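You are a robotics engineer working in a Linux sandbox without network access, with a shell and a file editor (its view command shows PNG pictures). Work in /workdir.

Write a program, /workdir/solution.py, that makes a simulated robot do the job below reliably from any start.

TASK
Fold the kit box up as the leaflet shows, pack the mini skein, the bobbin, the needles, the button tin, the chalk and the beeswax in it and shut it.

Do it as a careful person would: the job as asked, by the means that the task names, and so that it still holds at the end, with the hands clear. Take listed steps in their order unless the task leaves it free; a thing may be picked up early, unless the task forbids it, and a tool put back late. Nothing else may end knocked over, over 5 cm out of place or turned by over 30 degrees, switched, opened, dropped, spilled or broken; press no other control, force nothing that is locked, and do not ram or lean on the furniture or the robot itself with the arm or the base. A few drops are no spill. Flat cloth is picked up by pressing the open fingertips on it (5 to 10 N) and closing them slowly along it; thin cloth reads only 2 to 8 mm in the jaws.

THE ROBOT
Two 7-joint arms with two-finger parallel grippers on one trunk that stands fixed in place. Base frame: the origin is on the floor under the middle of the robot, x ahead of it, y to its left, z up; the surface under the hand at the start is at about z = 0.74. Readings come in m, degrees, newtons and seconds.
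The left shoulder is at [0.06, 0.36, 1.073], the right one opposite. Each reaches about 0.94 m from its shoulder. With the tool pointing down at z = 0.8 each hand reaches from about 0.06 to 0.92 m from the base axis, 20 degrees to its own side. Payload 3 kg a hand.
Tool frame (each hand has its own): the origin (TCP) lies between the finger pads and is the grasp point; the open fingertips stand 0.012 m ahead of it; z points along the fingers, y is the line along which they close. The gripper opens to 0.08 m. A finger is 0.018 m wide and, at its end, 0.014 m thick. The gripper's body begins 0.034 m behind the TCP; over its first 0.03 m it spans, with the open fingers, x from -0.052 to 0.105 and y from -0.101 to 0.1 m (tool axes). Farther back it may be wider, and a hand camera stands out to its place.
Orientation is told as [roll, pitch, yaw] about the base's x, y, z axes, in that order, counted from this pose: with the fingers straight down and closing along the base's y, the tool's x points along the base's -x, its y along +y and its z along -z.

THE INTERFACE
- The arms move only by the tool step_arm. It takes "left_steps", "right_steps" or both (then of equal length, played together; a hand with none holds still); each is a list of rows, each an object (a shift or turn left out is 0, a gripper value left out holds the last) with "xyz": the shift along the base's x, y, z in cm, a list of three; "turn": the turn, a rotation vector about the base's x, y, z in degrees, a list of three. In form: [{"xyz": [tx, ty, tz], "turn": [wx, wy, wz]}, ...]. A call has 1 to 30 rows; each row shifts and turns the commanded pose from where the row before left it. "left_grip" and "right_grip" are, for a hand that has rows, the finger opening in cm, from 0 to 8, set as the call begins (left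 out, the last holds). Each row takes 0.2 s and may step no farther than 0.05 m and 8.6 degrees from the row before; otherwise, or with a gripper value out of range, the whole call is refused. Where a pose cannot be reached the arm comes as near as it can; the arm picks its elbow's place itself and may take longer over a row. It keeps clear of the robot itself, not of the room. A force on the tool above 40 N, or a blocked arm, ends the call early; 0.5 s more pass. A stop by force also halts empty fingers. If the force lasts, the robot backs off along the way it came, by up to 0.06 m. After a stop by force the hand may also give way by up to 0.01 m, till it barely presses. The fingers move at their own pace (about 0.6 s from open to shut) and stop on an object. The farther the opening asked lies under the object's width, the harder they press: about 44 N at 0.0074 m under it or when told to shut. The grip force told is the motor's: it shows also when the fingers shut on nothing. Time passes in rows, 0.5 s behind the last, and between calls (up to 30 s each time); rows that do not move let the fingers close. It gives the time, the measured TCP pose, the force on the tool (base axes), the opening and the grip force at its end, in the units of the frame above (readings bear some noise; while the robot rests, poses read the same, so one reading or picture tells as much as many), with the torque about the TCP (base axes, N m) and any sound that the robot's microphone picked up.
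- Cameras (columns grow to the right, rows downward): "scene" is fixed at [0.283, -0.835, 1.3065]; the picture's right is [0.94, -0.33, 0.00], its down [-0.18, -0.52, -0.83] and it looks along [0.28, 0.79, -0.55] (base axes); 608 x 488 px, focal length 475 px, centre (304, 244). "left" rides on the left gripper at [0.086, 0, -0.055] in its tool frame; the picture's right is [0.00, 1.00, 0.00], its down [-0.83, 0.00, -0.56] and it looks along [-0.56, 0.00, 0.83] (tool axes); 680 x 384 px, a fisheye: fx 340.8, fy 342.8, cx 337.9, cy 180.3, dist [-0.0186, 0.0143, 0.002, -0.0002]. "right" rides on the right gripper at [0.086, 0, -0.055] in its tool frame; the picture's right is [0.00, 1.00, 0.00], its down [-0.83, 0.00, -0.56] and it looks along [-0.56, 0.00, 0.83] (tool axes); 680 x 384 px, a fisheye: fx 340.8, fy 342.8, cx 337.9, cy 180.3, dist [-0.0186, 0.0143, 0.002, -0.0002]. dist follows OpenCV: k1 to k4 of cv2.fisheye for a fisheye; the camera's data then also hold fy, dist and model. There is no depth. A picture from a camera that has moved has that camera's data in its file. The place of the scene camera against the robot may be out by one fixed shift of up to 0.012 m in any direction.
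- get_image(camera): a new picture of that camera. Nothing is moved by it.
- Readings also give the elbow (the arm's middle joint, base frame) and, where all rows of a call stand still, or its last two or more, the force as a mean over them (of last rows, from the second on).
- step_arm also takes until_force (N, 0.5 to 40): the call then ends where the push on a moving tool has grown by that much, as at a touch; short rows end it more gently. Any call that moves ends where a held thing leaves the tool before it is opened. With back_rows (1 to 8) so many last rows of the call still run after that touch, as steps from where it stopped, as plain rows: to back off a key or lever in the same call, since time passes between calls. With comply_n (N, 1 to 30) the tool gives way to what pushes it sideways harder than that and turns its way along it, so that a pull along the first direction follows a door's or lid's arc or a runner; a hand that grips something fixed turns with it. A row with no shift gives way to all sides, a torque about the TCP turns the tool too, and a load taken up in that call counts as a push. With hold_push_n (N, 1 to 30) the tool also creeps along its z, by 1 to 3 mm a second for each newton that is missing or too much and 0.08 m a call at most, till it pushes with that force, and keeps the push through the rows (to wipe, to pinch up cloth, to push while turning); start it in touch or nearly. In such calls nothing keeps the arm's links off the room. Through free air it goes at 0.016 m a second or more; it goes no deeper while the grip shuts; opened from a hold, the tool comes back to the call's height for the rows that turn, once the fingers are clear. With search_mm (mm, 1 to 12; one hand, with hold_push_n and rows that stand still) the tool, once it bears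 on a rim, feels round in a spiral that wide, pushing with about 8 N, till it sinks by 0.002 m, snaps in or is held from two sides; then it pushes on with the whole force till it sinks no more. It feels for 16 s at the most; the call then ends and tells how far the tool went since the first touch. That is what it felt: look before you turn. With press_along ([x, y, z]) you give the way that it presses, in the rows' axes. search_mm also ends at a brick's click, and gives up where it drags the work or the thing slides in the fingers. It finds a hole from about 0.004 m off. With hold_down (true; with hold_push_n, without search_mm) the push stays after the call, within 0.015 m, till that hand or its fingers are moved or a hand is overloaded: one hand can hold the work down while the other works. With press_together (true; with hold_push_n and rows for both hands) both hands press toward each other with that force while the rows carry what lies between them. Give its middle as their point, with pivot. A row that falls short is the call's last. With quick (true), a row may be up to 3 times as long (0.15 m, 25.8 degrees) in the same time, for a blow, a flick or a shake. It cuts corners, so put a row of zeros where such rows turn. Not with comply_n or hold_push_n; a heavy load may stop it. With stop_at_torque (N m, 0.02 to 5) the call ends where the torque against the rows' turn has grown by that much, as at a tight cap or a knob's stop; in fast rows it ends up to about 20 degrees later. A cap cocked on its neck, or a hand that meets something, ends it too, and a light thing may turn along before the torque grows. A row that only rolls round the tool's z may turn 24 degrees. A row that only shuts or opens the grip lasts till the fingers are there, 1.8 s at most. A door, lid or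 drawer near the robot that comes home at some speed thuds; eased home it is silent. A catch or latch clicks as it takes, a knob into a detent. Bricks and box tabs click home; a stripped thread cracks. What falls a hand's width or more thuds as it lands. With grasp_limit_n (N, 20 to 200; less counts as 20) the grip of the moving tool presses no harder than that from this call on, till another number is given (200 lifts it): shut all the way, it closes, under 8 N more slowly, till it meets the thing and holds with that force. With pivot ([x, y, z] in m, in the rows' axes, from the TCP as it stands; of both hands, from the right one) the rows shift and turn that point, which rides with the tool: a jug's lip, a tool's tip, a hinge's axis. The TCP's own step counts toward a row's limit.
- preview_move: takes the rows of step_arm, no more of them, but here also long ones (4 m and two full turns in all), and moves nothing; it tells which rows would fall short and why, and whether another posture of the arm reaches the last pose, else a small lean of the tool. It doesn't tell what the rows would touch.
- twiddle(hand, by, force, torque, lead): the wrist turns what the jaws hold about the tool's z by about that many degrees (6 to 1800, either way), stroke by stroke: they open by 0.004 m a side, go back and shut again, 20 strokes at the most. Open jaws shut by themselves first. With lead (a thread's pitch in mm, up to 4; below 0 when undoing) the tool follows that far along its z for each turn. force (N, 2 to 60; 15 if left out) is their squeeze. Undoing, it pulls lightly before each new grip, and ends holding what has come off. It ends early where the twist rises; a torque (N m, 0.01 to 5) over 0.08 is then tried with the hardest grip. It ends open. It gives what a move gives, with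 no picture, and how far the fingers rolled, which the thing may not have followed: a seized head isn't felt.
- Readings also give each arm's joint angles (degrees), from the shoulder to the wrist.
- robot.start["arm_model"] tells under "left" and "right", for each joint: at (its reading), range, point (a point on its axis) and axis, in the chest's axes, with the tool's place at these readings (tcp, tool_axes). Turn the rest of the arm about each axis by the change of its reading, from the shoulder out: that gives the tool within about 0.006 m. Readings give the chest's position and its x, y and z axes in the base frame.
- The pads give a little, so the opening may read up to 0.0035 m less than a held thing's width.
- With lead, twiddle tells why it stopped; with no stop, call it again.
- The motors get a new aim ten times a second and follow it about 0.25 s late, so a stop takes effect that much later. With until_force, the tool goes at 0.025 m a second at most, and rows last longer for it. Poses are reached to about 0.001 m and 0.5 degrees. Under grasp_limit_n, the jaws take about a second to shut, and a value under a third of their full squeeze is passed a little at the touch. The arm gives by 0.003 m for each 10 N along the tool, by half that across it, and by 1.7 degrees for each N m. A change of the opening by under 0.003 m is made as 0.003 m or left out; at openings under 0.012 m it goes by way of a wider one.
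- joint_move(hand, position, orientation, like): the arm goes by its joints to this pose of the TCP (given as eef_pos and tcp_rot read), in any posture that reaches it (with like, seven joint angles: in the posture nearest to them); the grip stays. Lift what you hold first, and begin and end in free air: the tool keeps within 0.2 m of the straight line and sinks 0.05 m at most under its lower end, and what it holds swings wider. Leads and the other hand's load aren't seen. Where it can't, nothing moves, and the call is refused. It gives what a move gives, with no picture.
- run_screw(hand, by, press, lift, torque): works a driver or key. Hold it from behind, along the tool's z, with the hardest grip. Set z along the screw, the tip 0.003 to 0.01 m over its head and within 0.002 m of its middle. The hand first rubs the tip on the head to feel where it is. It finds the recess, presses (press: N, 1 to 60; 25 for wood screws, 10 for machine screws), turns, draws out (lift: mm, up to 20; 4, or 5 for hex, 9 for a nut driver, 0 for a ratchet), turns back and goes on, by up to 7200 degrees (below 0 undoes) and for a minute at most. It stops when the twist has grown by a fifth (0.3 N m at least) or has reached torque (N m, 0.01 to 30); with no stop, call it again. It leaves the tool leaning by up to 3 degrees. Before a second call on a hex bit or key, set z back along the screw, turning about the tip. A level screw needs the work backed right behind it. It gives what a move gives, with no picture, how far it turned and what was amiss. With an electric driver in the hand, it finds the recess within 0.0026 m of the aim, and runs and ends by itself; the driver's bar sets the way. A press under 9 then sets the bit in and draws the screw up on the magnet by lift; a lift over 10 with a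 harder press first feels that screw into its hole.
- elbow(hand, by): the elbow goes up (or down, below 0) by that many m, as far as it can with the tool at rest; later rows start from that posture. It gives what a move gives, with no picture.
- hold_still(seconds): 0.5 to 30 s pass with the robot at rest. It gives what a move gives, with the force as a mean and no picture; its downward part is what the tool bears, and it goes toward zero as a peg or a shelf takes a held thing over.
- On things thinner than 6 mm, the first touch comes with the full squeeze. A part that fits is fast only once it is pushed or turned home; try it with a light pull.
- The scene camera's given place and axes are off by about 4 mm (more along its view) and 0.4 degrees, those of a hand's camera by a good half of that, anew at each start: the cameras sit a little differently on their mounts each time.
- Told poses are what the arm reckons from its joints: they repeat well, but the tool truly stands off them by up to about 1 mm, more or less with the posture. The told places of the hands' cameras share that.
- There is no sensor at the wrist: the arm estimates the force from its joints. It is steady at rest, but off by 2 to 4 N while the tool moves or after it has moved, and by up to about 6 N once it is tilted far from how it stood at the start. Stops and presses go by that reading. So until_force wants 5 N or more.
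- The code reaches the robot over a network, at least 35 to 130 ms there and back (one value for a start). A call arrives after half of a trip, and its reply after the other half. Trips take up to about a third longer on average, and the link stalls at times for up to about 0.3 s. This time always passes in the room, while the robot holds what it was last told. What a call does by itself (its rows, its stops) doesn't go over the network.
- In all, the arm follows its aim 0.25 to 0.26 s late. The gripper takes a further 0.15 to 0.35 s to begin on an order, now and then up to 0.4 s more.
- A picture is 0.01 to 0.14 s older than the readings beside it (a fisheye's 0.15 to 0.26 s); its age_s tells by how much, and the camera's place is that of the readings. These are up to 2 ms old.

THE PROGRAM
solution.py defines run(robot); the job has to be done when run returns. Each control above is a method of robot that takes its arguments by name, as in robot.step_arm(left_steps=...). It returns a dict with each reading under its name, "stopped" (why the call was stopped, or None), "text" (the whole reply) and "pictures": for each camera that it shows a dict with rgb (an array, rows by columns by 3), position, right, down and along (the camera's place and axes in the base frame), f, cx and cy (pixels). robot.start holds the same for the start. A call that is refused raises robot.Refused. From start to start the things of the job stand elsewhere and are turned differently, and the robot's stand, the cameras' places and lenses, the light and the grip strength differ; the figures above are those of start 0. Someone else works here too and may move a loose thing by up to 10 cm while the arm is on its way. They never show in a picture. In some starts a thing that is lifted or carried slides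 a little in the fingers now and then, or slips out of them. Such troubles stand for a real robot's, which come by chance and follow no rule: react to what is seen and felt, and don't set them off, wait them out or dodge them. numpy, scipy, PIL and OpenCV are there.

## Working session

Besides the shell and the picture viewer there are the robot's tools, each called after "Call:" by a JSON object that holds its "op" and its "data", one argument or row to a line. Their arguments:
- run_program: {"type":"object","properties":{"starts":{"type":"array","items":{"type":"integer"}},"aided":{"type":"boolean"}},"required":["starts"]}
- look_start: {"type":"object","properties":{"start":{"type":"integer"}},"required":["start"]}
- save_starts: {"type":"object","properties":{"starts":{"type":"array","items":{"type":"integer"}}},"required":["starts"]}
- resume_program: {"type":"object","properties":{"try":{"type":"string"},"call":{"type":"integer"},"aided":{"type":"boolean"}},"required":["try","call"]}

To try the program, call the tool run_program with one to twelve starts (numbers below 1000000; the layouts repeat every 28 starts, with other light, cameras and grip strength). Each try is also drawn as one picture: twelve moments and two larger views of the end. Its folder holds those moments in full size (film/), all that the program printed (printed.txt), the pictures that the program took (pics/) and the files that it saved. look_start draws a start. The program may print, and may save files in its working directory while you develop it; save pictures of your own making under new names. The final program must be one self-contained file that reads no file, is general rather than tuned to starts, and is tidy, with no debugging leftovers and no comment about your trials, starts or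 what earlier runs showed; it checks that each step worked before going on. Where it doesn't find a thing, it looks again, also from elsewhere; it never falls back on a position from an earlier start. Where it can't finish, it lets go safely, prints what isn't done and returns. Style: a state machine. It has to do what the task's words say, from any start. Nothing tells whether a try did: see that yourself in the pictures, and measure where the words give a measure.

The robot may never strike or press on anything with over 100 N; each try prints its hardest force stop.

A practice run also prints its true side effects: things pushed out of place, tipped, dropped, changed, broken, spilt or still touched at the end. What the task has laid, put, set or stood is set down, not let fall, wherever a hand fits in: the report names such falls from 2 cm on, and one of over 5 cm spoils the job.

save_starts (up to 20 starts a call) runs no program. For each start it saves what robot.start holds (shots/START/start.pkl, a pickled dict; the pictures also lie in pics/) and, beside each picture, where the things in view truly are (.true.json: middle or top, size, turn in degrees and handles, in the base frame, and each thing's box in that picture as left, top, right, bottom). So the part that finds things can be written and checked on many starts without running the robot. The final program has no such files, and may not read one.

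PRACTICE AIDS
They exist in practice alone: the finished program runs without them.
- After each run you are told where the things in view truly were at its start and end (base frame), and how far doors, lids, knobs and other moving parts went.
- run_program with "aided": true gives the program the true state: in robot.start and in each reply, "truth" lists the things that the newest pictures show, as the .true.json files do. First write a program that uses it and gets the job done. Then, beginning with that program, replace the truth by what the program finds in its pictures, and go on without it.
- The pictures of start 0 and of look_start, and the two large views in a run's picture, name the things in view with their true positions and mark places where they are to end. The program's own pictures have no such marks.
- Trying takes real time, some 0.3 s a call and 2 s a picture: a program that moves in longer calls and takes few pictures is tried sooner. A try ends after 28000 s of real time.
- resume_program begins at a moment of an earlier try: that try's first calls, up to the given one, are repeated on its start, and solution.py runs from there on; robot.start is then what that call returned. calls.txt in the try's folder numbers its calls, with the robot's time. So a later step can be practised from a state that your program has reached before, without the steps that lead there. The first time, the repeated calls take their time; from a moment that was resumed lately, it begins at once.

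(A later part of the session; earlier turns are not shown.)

```bash
cd /workdir && ls && wc -l src/*.py && diff -r src src_123 && echo same
```

```text
__pycache__
e.py
e_prev.py
fin.sh
geo.py
kin.py
lg.sh
lib.py
mk.sh
mont.py
packonly.py
pics
res.py
runs
shots
solution.py
src
src_083
src_085
src_110
src_113
src_120
src_123
start0
steps.py
v
  314 src/a_base.py
  247 src/b_vision.py
  118 src/b_vision2.py
  427 src/c_fold.py
   95 src/c_pack.py
  117 src/c_plan.py
   93 src/c_shut.py
  370 src/d_job.py
  105 src/dev.py
 1886 total
same
```

```bash
cd /workdir && cat src/c_shut.py
```

```text
# ---------------------------------------------------------------------------------- shutting

PALM_LID = 62        # how far the upright right hand's palm holds the lid shut


def front_finger(v, z, lean):
    """The left hand's shut fingers before the front wall."""
    return at(0, v, z, across(LEFT, lean))


def back_finger(wall, reach, lean=35):
    """The right hand's shut fingers on the outer face of the straight lid, `reach` from its
    crease (below 0: on the back wall), or under its end while it is low."""
    if wall + lean < 90:
        place = lid_point(wall, 0, LID, 0.002) - 0.011 * heading(lean) - 0.02 * heading(90 + lean)
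    else:
        place = lid_point(wall, 0, reach, 0.002 + FINGER * abs(sind(wall + lean)))
    return at(0, *place, across(RIGHT, lean))


def palm_on_lid(lid):
    """The right fingers back the back wall while the palm's edge holds the lid at that angle."""
    (tip, rotation), crease = back_finger(90, -0.033, 0), np.array([0, *lid_point(90, 0, 0)])
    swing = turn("x", PALM_LID - lid)
    return crease + swing @ (tip - crease), swing @ rotation


def barring():
    """The left hand's way down to where it keeps the tray from sliding."""
    return [front_finger(*place) for place in ((0.17, 0.09, 20), (0.125, 0.04, 35), (0.116, 0.04, 35))]


def stand_lid(arms):
    """Holds the lid up by its flap until the crease keeps it high enough for a hand to get under."""
    def grip(wall):
        return flap_grip(wall, np.clip(wall - 45, 0, 40))

    arms.move({RIGHT: [shifted(grip(0), dv=-0.01, dz=0.09), shifted(grip(0), dv=-0.01)], LEFT: barring()}, {LEFT: 0})
    arms.move({RIGHT: [grip(0)] * 7}, {RIGHT: 0})
    if not 0.001 < arms.opening(RIGHT) < 0.006:
        raise Setback("the flap is not in the jaws")
    arms.move({RIGHT: [grip(wall) for wall in (*range(5, 95, 5), 90, 90)]}, step=0.025)
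    arms.wait(10)
    arms.move({RIGHT: [grip(wall) for wall in range(85, 35, -5)]}, step=0.025)
    arms.move({RIGHT: [grip(40)] * 3 + [shifted(grip(40), dz=0.065), home(arms, RIGHT)],
               LEFT: [*barring()[::-1], home(arms, LEFT)]}, {RIGHT: 0.05})


def sweep_lid_up(arms, slope):
    """The right hand gets under the straight lid, stands it up and slides down its back."""
    under = back_finger(slope - 4, LID)
    arms.move({RIGHT: [shifted(under, dv=-0.08, dz=0.17), shifted(under, dv=-0.07), under], LEFT: barring()},
              dict.fromkeys(HANDS, 0))
    arms.move({RIGHT: [back_finger(wall, LID - 0.02) for wall in np.linspace(slope + 3, 88, 7)]
               + [back_finger(89, reach) for reach in (0.01, -0.012)]}, step=0.02)


def shove_lid_up(arms):
    """For a lid that has sprung back bent: the right hand pushes the back wall upright."""
    behind = back_finger(89, -0.012)
    arms.move({RIGHT: [shifted(behind, dv=-0.27, dz=0.15), shifted(behind, dv=-0.22)], LEFT: barring()},
              dict.fromkeys(HANDS, 0))
    arms.move({RIGHT: [shifted(behind, dv=-0.06)]}, step=0.015)
    arms.move({RIGHT: [behind]}, step=0.003)


def tuck_flap(arms):
    """The right hand tips the lid over. The left fingers' corner rubs up the flap's face, which
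    keeps the lid against the right palm, and bends it in behind the front wall."""
    def tuck(lid, flap, reach, gap=0.0):
        way = 90 - lid - flap
        corner = lid_point(90, lid) + reach * heading(way) + (HALF_CARD + gap) * heading(way + 90)
        v, z = corner + FINGER * heading(-20)
        return front_finger(v, max(z, 0.066), 20)

    arms.move({RIGHT: [back_finger(90, *place) for place in np.linspace((-0.012, 35), (-0.03, 0), 20)]})
    way_up = (0.14, 0.045, 22), (0.16, 0.06, 15), (0.165, 0.08, 15), (0.165, 0.125, 20), (0.165, 0.125, 20)
    arms.move({LEFT: [front_finger(*place) for place in way_up] + [tuck(70, 48, 0.037, 0.02)],
               RIGHT: [palm_on_lid(lid) for lid in (62, 64, 66, 66, 72)]})
    arms.move({LEFT: [tuck(70, flap, np.interp(flap, [45, 90], [0.037, 0.022])) for flap in range(45, 115, 5)]},
              step=0.005)
    arms.move({LEFT: [tuck(lid - 2, 190 - lid, 0.02) for lid in range(73, 85)],
               RIGHT: [palm_on_lid(lid) for lid in (*range(73, 89), 88, 88)]})
    arms.move({LEFT: [front_finger(0.14, 0.075, 20), front_finger(0.16, 0.12, 10), home(arms, LEFT)]})


def press_lid_home(arms):
    arms.move({RIGHT: [palm_on_lid(lid) for lid in range(89, 94)]})
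    arms.wait(10)
    arms.move({RIGHT: [shifted(palm_on_lid(93), dv=-0.015, dz=0.015)]}, step=0.004)
    arms.move({RIGHT: [shifted(palm_on_lid(93), dv=-0.05, dz=0.08), home(arms, RIGHT)]})
```

```bash
cd /workdir && cat src/a_base.py && cat src/d_job.py
```

```text
"""Fold the kit box up as the leaflet shows, pack the six things in it and shut it.

Work is planned in the box frame: the origin lies on the table under the middle of the box's
floor, u runs across the box away from the robot, v from the lid toward the front wall, z up.
A hand's pose is the point between its fingertips together with its rotation matrix.
"""
from typing import NamedTuple

import cv2
import numpy as np
from scipy.optimize import least_squares
from scipy.spatial.transform import Rotation

LEFT, RIGHT = "left", "right"
HANDS = (LEFT, RIGHT)
OTHER = {LEFT: RIGHT, RIGHT: LEFT}
OWN_SIDE = {LEFT: 1, RIGHT: -1}
NEAR, FAR = -1, 1
BACK, FRONT = -1, 1

TABLE_Z = 0.74
TIP = 0.012          # from the TCP to the fingertips
FINGER = 0.009       # half a finger's width
FINGER_THICK = 0.014

# The blank, from crease to crease.
HALF_CARD = 0.0015
HALF_U, HALF_V = 0.1015, 0.1065
WALL = 0.053
EAR_V = 0.103
WALL_TOP = 0.0067
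INNER = 0.051
BACK_WALL = 0.0525
LID = 0.203
LID_U = 0.097
WING = 0.045
WING_V = -0.26
FLAP = 0.045
LID_END = HALF_V + BACK_WALL + LID


# ---------------------------------------------------------------------------------- geometry

def sind(a):
    return np.sin(np.radians(a))


def cosd(a):
    return np.cos(np.radians(a))


def heading(a):
    return np.array([cosd(a), sind(a)])


def turn(axis, degrees):
    return Rotation.from_euler(axis, degrees, degrees=True).as_matrix()


DOWN = np.diag([-1.0, 1.0, -1.0])


def tool(yaw=0.0, lean_u=0.0, lean_v=0.0):
    """Fingers down, closing along v at yaw 0, the wrist leaning toward +u and +v."""
    return turn("x", -lean_v) @ turn("y", lean_u) @ turn("z", yaw) @ DOWN


def across(hand, lean=0.0):
    """Fingers closing along u, with the camera and the lean on the hand's own side."""
    return tool(-90 * OWN_SIDE[hand], 0, OWN_SIDE[hand] * lean)


def at(u, v, z, rotation):
    return np.array([u, v, z], float), rotation


def shifted(pose, du=0.0, dv=0.0, dz=0.0):
    return pose[0] + [du, dv, dz], pose[1]


def pad_at(u, vz, lean, offset=0.0, up=0.0):
    """Fingers closing along v; the hand's point `offset` along the jaws and `up` the finger
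    from the fingertips lies at (u, *vz)."""
    return np.array([u, *vz]) - turn("x", -lean) @ [0, offset, up], tool(0, 0, lean)


class Frame:
    """A place and turn on the table top."""

    def __init__(self, x=0.0, y=0.0, yaw=0.0):
        self.x, self.y, self.yaw = float(x), float(y), float(yaw)
        self.origin = np.array([x, y, TABLE_Z])
        self.axes = turn("z", yaw)

    def to_base(self, points):
        return np.asarray(points, float) @ self.axes.T + self.origin

    def from_base(self, points):
        return (np.asarray(points, float) - self.origin) @ self.axes

    def pose_to_base(self, pose):
        return self.to_base(pose[0]), self.axes @ pose[1]

    def pose_from_base(self, pose):
        return self.from_base(pose[0]), self.axes.T @ pose[1]

    def is_near(self, other, metres, degrees):
        return np.linalg.norm(self.origin - other.origin) < metres and abs(self.yaw - other.yaw) < degrees

    def toward(self, other, share):
        return Frame(*(a + (b - a) * share for a, b in
                       zip((self.x, self.y, self.yaw), (other.x, other.y, other.yaw))))


# -------------------------------------------------------------------------------------- arms

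class Setback(Exception):
    """A step did not go as planned."""


class Chain:
    """An arm's joints. Its swivel is how far the elbow is turned from upright to the left."""

    FOLDED = 0.238   # from shoulder to wrist, with the elbow a little short of its stop

    def __init__(self, start, hand):
        model = start["arm_model"][hand]
        chest, axes = np.array(start["chest position"]), np.array(start["chest axes"])
        self.rest = np.array(model["at"])
        self.limits = np.array(model["range"]).T
        self.points = chest + np.array(model["point"]) @ axes
        self.axes = np.array(model["axis"]) @ axes
        self.tcp = chest + np.array(model["tcp"]) @ axes
        self.rotation = (np.array(model["tool_axes"]) @ axes).T

    def forward(self, angles):
        """The TCP, the tool's rotation and a point on each joint's axis."""
        turns = Rotation.from_rotvec(self.axes * (angles - self.rest)[:, None], degrees=True).as_matrix()
        rotation, shift, points = np.eye(3), np.zeros(3), []
        for point, joint in zip(self.points, turns):
            points.append(rotation @ point + shift)
            shift = shift + rotation @ (point - joint @ point)
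            rotation = rotation @ joint
        return rotation @ self.tcp + shift, rotation @ self.rotation, np.array(points)

    @staticmethod
    def swivel(points):
        shoulder, elbow, wrist = points[[1, 3, 5]]
        left = np.cross([0, 0, 1], wrist - shoulder)
        up = np.cross(wrist - shoulder, left)
        out = elbow - shoulder
        return np.degrees(np.arctan2(out @ left / np.linalg.norm(left), out @ up / np.linalg.norm(up)))

    def eased(self, tip, rotation):
        """The hand's rotation, leaned away from the shoulder as far as the folded arm needs it."""
        way = tip - self.points[0]
        along = (self.tcp - self.points[5]) @ self.rotation[:, 2]
        aside = np.linalg.norm(np.cross(self.tcp - self.points[5], self.rotation[:, 2]))
        lean = Rotation.from_rotvec(np.cross([0, 0, 1], way) / np.hypot(*way[:2]), degrees=True).as_matrix()
        for _ in range(35):
            flange = way - (TIP + along) * rotation[:, 2]
            outward = way * [1, 1, 0] - rotation[:, 2] * (way[:2] @ rotation[:2, 2])
            if np.linalg.norm(flange - aside * outward / np.linalg.norm(outward)) > self.FOLDED:
                break
            rotation = lean @ rotation
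        return rotation

    def solve(self, tcp, rotation, swivel):
        """Joint angles for that pose and swivel with the elbow above the arm, or None."""
        def errors(angles):
            place, axes, points = self.forward(angles)
            return np.r_[place - tcp, 0.3 * Rotation.from_matrix(axes @ rotation.T).as_rotvec(),
                         0.002 * (self.swivel(points) - swivel), 1e-6 * angles[2]]

        way = tcp - self.points[0]
        bearing = np.degrees(np.arctan2(way[1], way[0])) * np.sign(self.axes[0, 2])
        bounds = self.limits + [[3], [-3]]
        bounds[:, 4] = -100, 100
        for roll in (-45, -150, 60):
            fit = least_squares(errors, [bearing, 20, 0, 110, 0, 50, roll], max_nfev=40, bounds=bounds)
            if np.linalg.norm(fit.fun[:6]) < 0.001:
                return fit.x
        return None


class Arms:
    """Moves the hands through poses given in `frame`."""

    MAX_ROWS = 30
    ROW_TURN = 8.0

    def __init__(self, robot):
        self.robot = robot
        self.reply = robot.start
        self.frame = Frame()
        self.clicks = 0
        self.free_corner = np.array([0.6, 0.38])  # the (x, y) up to which the left hand may swing about
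        self.chains = {hand: Chain(robot.start, hand) for hand in HANDS}
        self.aim = {hand: self.tcp(hand) for hand in HANDS}

    def ask(self, name, **arguments):
        try:
            reply = getattr(self.robot, name)(**arguments)
        except self.robot.Refused as refusal:
            raise Setback(f"{name} was refused: {refusal}") from refusal
        self.clicks += reply["text"].count("click")
        return reply

    def call(self, name, **arguments):
        """Asks for a motion and keeps its readings."""
        self.reply = self.ask(name, **arguments)
        return self.reply

    def tcp(self, hand):
        rotation = turn("xyz", self.reply[hand + "_tcp_rot"]) @ DOWN
        return np.array(self.reply[hand + "_eef_pos"]), rotation

    def tip_pose(self, tcp):
        return self.frame.pose_from_base((tcp[0] + TIP * tcp[1][:, 2], tcp[1]))

    def pose(self, hand):
        """Where the hand is."""
        return self.tip_pose(self.tcp(hand))

    def aimed(self, hand):
        """Where the hand was told to be."""
        return self.tip_pose(self.aim[hand])

    def force(self, hand):
        reading = self.reply.get(hand + "_mean force", self.reply[hand + "_ft_force"])
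        return np.array(reading) @ self.frame.axes

    def opening(self, hand):
        return self.reply[hand + "_gripper_width"]

    def swivel(self, hand):
        return Chain.swivel(self.chains[hand].forward(np.array(self.reply[hand + "_joint angles"]))[2])

    def tcp_for(self, hand, pose, may_lean=True):
        tip, rotation = self.frame.pose_to_base(pose)
        if may_lean:
            rotation = self.chains[hand].eased(tip, rotation)
        return tip - TIP * rotation[:, 2], rotation

    def rows(self, paths, step, may_lean):
        """Cuts the hands' paths into rows, so that they pass their poses together."""
        count = max(len(path) for path in paths.values())
        rows = {hand: [] for hand in paths}
        now = {hand: self.aim[hand] for hand in paths}
        for k in range(count):
            legs = {}
            for hand, path in paths.items():
                tcp, rotation = self.tcp_for(hand, path[min(k, len(path) - 1)], may_lean)
                swing = Rotation.from_matrix(rotation @ now[hand][1].T).as_rotvec(degrees=True)
                legs[hand] = tcp - now[hand][0], swing
                now[hand] = tcp, rotation
            parts = 1 + int(max(max(np.linalg.norm(shift) / step, np.linalg.norm(swing) / self.ROW_TURN)
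                                for shift, swing in legs.values()) - 1e-6)
            for hand, (shift, swing) in legs.items():
                row = {"xyz": (shift * 100 / parts).tolist(), "turn": (swing / parts).tolist()}
                rows[hand] += [row] * parts
        return rows, now

    def move(self, paths, grip=None, step=0.04, may_lean=True, **options):
        """Runs each hand through its list of poses; `grip` gives openings in metres."""
        rows, ends = self.rows(paths, step, may_lean)
        options.update({hand + "_grip": 100 * width for hand, width in (grip or {}).items()})
        for first in range(0, len(next(iter(rows.values()))), self.MAX_ROWS):
            steps = {hand + "_steps": rows[hand][first:first + self.MAX_ROWS] for hand in rows}
            reply = self.call("step_arm", **steps, **options)
            short = [hand for hand in rows if hand + " hand out of reach" in reply["text"]]
            if reply["stopped"] or short:
                for hand in HANDS if reply["stopped"] else rows:
                    self.aim[hand] = self.tcp(hand)
                raise Setback(reply["stopped"] or f"the {short[0]} hand fell short")
        self.aim.update(ends)

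    def creep(self, poses, grip, step, rest=0):
        """A short move on the table top, where a fingertip's chatter can trip the force stop."""
        for tries_left in (2, 1, 0):
            try:
                return self.move({hand: [pose] * (1 + rest) for hand, pose in poses.items()}, grip, step)
            except Setback:
                if not tries_left:
                    raise

    def travel(self, hand, pose, swivel):
        """Goes through free air by the joints and arrives with the elbow at that swivel."""
        tcp, rotation = self.tcp_for(hand, pose)
        angles = self.chains[hand].solve(tcp, rotation, swivel)
        if angles is None:
            raise Setback(f"the {hand} hand has no posture for its goal")
        reply = self.call("joint_move", hand=hand, position=tcp.tolist(), like=angles.tolist(),
                          orientation=Rotation.from_matrix(rotation @ DOWN).as_euler("xyz", degrees=True).tolist())
        if reply["stopped"]:
            self.aim = {each: self.tcp(each) for each in HANDS}
            raise Setback(reply["stopped"])
        self.aim[hand] = tcp, rotation

    def touch_down(self, hand, z, step, force):
        """Lowers the hand to that height, or until it touches; gives the height it has reached."""
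        pose = self.aimed(hand)
        try:
            self.move({hand: [shifted(pose, dz=z - pose[0][2])]}, step=step, until_force=force)
        except Setback:
            if "as much as was asked" not in self.reply["text"]:
                raise
        return self.aimed(hand)[0][2]

    def set_grip(self, hand, width, rows=5, **options):
        self.move({hand: [self.aimed(hand)] * rows}, {hand: width}, may_lean=False, **options)

    def wait(self, seconds):
        self.call("hold_still", seconds=seconds)


# ----------------------------------------------------------------------------------- looking

SUPPORT = 0.7        # the share of the box's border that has to be where it is expected
IN_SHAPE, HALF_HIDDEN = 0.003, 0.009   # misfits of a thing in full view and of one in the box
LOOKOUTS = (0.32, 0.5, 0.4)


class Eyes:
    """Keeps track of the box, the things and the table with the two hand cameras."""

    def __init__(self, arms):
        self.arms = arms
        self.mounts = dict.fromkeys(HANDS, np.zeros(6))
        self.table_colours = dict.fromkeys(HANDS)
        self.box = Box(Frame(), {})
        self.things = {}
        self.table = None
        self.lookouts = 0

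    def develop(self, hand, shot):
        picture = Picture(hand, shot, self.mounts[hand], self.table_colours[hand])
        self.table_colours[hand] = picture.table
        return picture

    def picture(self, hand):
        return self.develop(hand, self.arms.ask("get_image", camera=hand)["pictures"][hand])

    def overlook(self, hands=HANDS):
        """Pictures of the table from high up, each time from another place."""
        x = LOOKOUTS[self.lookouts % len(LOOKOUTS)]
        self.lookouts += 1
        for hand in hands:
            pose = at(x, {LEFT: 0.3, RIGHT: -0.15}[hand], TABLE_Z + 0.33, tool())
            fly(self.arms, hand, self.arms.frame.pose_from_base(pose))
        self.arms.move({hand: [self.arms.aimed(hand)] * 2 for hand in hands}, dict.fromkeys(hands, 0.08))
        return [self.picture(hand) for hand in hands]

    def in_tray(self, thing):
        return np.all(np.abs(self.box.frame.from_base([*thing.place, 0])[:2]) < HALF_U)

    def note_things(self, pictures):
        """Takes each thing's nearest sighting on the table."""
        edge = self.table.edge if self.table else 0.2
        sightings = [thing for picture in pictures for thing in spot_things(picture)
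                     if thing.misfit < IN_SHAPE and thing.distance < 0.8
                     and thing.place[0] > edge and -0.6 < thing.place[1] < 0.65]
        found = {thing.name: thing for thing in sorted(sightings, key=lambda thing: -thing.distance)}
        self.things.update(found)
        return found

    def search_things(self):
        pictures = self.overlook([LEFT])
        go_home(self.arms, [LEFT])
        return self.note_things(pictures + [self.picture(LEFT)])

    def survey(self):
        """Finds the flat blank, the cameras' true places on the hands, the things and the table."""
        pictures = self.overlook() + [self.develop(hand, self.arms.robot.start["pictures"][hand]) for hand in HANDS]
        self.box = search_table(self.box, pictures)
        self.arms.frame = self.box.frame
        go_home(self.arms)
        pictures += [self.picture(hand) for hand in HANDS]
        mounts = dict(self.mounts)
        self.box, support = fit_box(self.box, pictures, [], mounts)
        if support < SUPPORT:
            raise Setback("the flat box is not in sight")
        self.mounts = mounts
        self.note_things(pictures)
        self.table = Table(pictures, self.box, self.things.values())
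        self.arms.free_corner = np.array([self.table.free_to - 0.17, self.table.end - 0.15])

    def refit(self, box, pictures, doubtful):
        """Fits the box until its place holds, for a wrong place misleads the search for the angles."""
        for _ in range(4):
            guess = box
            for name in doubtful:
                guess = search_angle(guess, name, pictures)
            creases = [name for name, angle in guess.angles.items() if angle or name in doubtful]
            fitted, support = fit_box(guess, pictures, creases)
            if fitted.frame.is_near(box.frame, 0.003, 1):
                break
            box = Box(fitted.frame, box.angles)
        return fitted, support

    def track_box(self, pictures, doubtful=()):
        """Updates the box from these pictures; tells whether it is about where it was."""
        box, support = self.refit(self.box, pictures, doubtful)
        if support < SUPPORT:
            box, support = self.refit(search_table(self.box, pictures), pictures, doubtful)
        if support < SUPPORT:
            box, support = self.refit(box, pictures, list(PANELS)[1:])
        if support < SUPPORT:
            raise Setback("the box is not in sight")
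        stayed = box.frame.is_near(self.box.frame, 0.03, 6)
        self.box, self.arms.frame = box, box.frame
        return stayed

    def find_box(self, *doubtful):
        """Looks at the box from both ends and measures the creases in doubt."""
        self.box = Box(self.arms.frame, self.box.angles)
        for _ in range(3):
            go_home(self.arms)
            try:
                if self.track_box([self.picture(hand) for hand in HANDS], doubtful):
                    return self.box.angles
            except Setback:
                self.track_box(self.overlook(), doubtful)
        raise Setback("the box does not keep its place")

    def expect(self, angles):
        self.box = self.box.folded(angles)


# ----------------------------------------------------------------------------------- the job

UPRIGHT = 84
ROLLED = {"front wall": 90, "wall top": 88, "inner wall": 92}
SPRUNG = {"back wall": 50, "lid": 40, "flap": 45}
SHUT = {"back wall": 88, "lid": 92, "flap": 88}


class Job:
    """A state machine. A state looks whether its step is done and then names the next state;
    else it does some of that step and stays. A setback also keeps it in its state."""

    def __init__(self, robot):
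        self.arms = Arms(robot)
        self.eyes = Eyes(self.arms)
        self.packed = set()
        self.attempts = dict.fromkeys(KINDS, 0)
        self.latched = False
        self.states = {  # what is left to do in each, and how often it may be entered
            self.survey: ("find the box and the things", 4),
            self.place_blank: ("lay the flat box where the hands can work on it", 20),
            self.fold_sides: ("fold the side walls up", 16),
            self.fold_front_ears: ("fold the front ears in", 8),
            self.fold_front: ("fold the front wall and lock its tabs", 8),
            self.fold_back_ears: ("fold the back ears in", 8),
            self.fold_lid: ("fold the back wall and the lid's flap", 8),
            self.fold_wings: ("fold the lid's wings", 16),
            self.pack: ("pack the things", 32),
            self.shut: ("shut the lid", 10),
        }

    def run(self, state):
        entries = dict.fromkeys(self.states, 0)
        while state and entries[state] < self.states[state][1]:
            entries[state] += 1
            try:
                state = state()
            except Setback as setback:
                print(f"Setback while trying to {self.states[state][0]}: {setback}")
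                self.recover()
        if state:
            order = list(self.states)
            print("Not done:", "; ".join(self.states[each][0] for each in order[order.index(state):]))
        else:
            print("The box is folded, packed and shut.")

    def recover(self):
        for _ in range(3):
            try:
                return back_off(self.arms)
            except Setback as setback:
                print(f"Setback while backing off: {setback}")

    def place_for(self, room):
        loose = [thing for thing in self.eyes.things.values() if thing.name not in self.packed]
        return work_place(self.eyes.table, loose, room)

    def survey(self):
        if not self.eyes.table:
            self.eyes.survey()
        else:
            self.eyes.search_things()
        return self.place_blank if len(self.eyes.things) == len(KINDS) or self.eyes.lookouts > 2 else self.survey

    def place_blank(self):
        self.eyes.find_box()
        goal = self.place_for(SIDES_ROOM)
        if self.arms.frame.is_near(goal, 0.01, 3):
            return self.fold_sides
        drag_blank(self.arms, goal)
        return self.place_blank

    def fold_sides(self):
        names = {side: panel_name(side, "wall") for side in (NEAR, FAR)}
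        angles = self.eyes.find_box(*names.values())
        if angles[names[NEAR]] < 15 and not self.arms.frame.is_near(self.place_for(SIDES_ROOM), 0.025, 6):
            return self.place_blank
        for side, name in names.items():
            if angles[name] < UPRIGHT:
                SideFold(self.arms, SIDE_WALL, side, angles[names[-side]] < 45).run(angles[name])
                self.eyes.expect({name: 87})
                return self.fold_sides
        return self.fold_front_ears

    def ears_out(self, end):
        names = {side: panel_name(side, "ear", end) for side in (FAR, NEAR)}
        angles = self.eyes.find_box(*names.values())
        return [side for side, name in names.items() if angles[name] < 60]

    def fold_front_ears(self):
        sides = self.ears_out(FRONT)
        for side in sides:
            fold_ear(self.arms, side, FRONT)
            self.eyes.expect({panel_name(side, "ear", FRONT): 92})
            slide_tray(self.arms, self.place_for(EAR_ROOM), HANDS)
            leave_wall(self.arms, RIGHT)
        return self.fold_front_ears if sides else self.fold_front

    def fold_front(self):
        angles = self.eyes.find_box(*ROLLED)
        if angles["front wall"] < 70:
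            self.arms.clicks, self.latched = 0, False
        elif self.latched:
            return self.fold_back_ears
        take_wall(self.arms, RIGHT, FAR, BACK)
        slide_tray(self.arms, self.place_for(FRONT_ROOM), [RIGHT])
        self.arms.travel(LEFT, before_front(), 0)
        self.arms.set_grip(LEFT, 2 * HALF_OPEN, rows=1)
        if angles["front wall"] < 30:
            raise_front(self.arms)
            self.eyes.expect({"front wall": 44})
        if angles["wall top"] + angles["inner wall"] < 35:
            bend_wall_top(self.arms)
        else:
            right_rolled_front(self.arms)
        self.eyes.expect({"front wall": 50, "wall top": 45, "inner wall": 40})
        roll_front(self.arms)
        latch_front(self.arms)
        self.eyes.expect(ROLLED)
        seat_front(self.arms)
        leave_wall(self.arms, RIGHT)
        slide_tray(self.arms, self.place_for(BACK_ROOM), [LEFT])
        self.latched = True
        leave_front(self.arms)
        return self.fold_front

    def fold_back_ears(self):
        sides = self.ears_out(BACK)
        for side in sides:
            fold_ear(self.arms, side, BACK)
            self.eyes.expect({panel_name(side, "ear", BACK): 92})
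            slide_tray(self.arms, self.place_for(BACK_ROOM), HANDS)
            leave_wall(self.arms, LEFT)
        return self.fold_back_ears if sides else self.fold_lid

    def fold_lid(self):
        if self.eyes.find_box("back wall", "flap")["flap"] > 30:
            return self.fold_wings
        take_wall(self.arms, LEFT, FAR, FRONT)
        slide_tray(self.arms, self.place_for(BACK_ROOM), [LEFT])
        raise_lid(self.arms)
        self.eyes.expect({"back wall": 1, "flap": 48})
        return self.fold_lid

    def fold_wings(self):
        names = {side: panel_name(side, "wing") for side in (NEAR, FAR)}
        angles = self.eyes.find_box(*names.values())
        for side, name in names.items():
            if angles[name] < 89:
                SideFold(self.arms, LID_WING, side, angles[names[-side]] < 45).run(angles[name])
                self.eyes.expect({name: 95})
                return self.fold_wings
        take_front(self.arms)
        slide_tray(self.arms, self.place_for(PACKING_ROOM), [LEFT])
        leave_front(self.arms)
        self.eyes.find_box()
        return self.pack

    def pack(self):
        waiting = [name for name in KINDS if name not in self.packed]
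        if waiting and waiting[0] in self.eyes.things:
            self.fetch(waiting[0])
            return self.pack
        self.take_stock()
        return self.shut if len(self.packed) == len(KINDS) else self.pack

    def reach_for(self, name):
        return Reach(self.arms, self.eyes.table, [other for other in self.eyes.things.values() if other.name != name])

    def hover_over(self, name):
        """Takes the left hand over a thing until a close look finds it under the open jaws."""
        for _ in range(4):
            known, reach = self.eyes.things.pop(name), self.reach_for(name)
            grasp = reach.grasp(known)
            if grasp.hand_room < LEAST_ROOM:
                nudge = reach.nudge(known)
                fly_over(self.arms, nudge.hover, nudge.yaw)
            else:
                fly_over(self.arms, grasp.place, grasp.yaw)
            thing = self.eyes.note_things([self.eyes.picture(LEFT)]).get(name)
            if not thing or np.linalg.norm(thing.place - known.place) < 0.02:
                return thing
        raise Setback(f"the {name} does not keep its place")

    def fetch(self, name):
        """Puts a thing in the box, or first nudges it where it is hemmed in or was missed thrice.
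        One that has slipped into the box and cannot be gripped there stays as it lies."""
        eyes = self.eyes
        fell_in = eyes.in_tray(eyes.things[name])
        thing = self.hover_over(name)
        if not thing and not fell_in:
            raise Setback(f"the {name} is not where it was")
        self.attempts[name] += 1
        reach = self.reach_for(name)
        grasp = thing and reach.grasp(thing)
        awkward = not thing or grasp.hand_room < LEAST_ROOM or grasp.finger_room < 0 or self.attempts[name] > 3
        if not awkward:
            self.put_in(thing, grasp)
        elif not thing or eyes.in_tray(thing):
            self.packed.add(name)
        else:
            nudge = reach.nudge(thing)
            nudge_thing(self.arms, nudge)
            eyes.things[name], self.attempts[name] = nudge.thing, 0

    def put_in(self, thing, grasp):
        arms, eyes, kind = self.arms, self.eyes, KINDS[thing.name]
        pick(arms, grasp, kind.width)
        try:
            carry(arms, grasp, kind.slot[0])
            eyes.track_box([eyes.picture(RIGHT)])
            put(arms, kind.slot)
            self.packed.add(thing.name)
        except Setback:
            if holds_thing(arms):
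                put_back(arms)
            raise
        finally:
            eyes.things[thing.name] = thing._replace(place=arms.tcp(LEFT)[0][:2], yaw=arms.frame.yaw + PUT_YAW)

    def take_stock(self):
        """Looks into the box, and over the table unless every thing shows where it was put."""
        arms, eyes = self.arms, self.eyes
        eyes.find_box()
        arms.move({RIGHT: [at(0, -0.1, 0.2, across(RIGHT))] * 3})
        seen = {thing.name for hand in HANDS for thing in spot_things(eyes.picture(hand))
                if thing.misfit < HALF_HIDDEN and eyes.in_tray(thing)}
        go_home(arms, [RIGHT])
        if len(seen & self.packed) < len(KINDS):
            outside = {name for name, thing in eyes.search_things().items() if not eyes.in_tray(thing)}
            self.packed = (self.packed | seen) - outside

    def shut(self):
        angles = self.eyes.find_box(*SHUT)
        slope = angles["back wall"] + angles["lid"]
        if slope > 170 and angles["flap"] > 70:
            return None
        if slope < 15:
            stand_lid(self.arms)
            self.eyes.expect({"back wall": 28})
            return self.shut
        if angles["lid"] < 15 or slope < 40:
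            sweep_lid_up(self.arms, slope)
        else:
            shove_lid_up(self.arms)
        self.eyes.expect(SPRUNG)
        tuck_flap(self.arms)
        self.eyes.expect(SHUT)
        press_lid_home(self.arms)
        return self.shut


def run(robot):
    job = Job(robot)
    job.run(job.survey)
```

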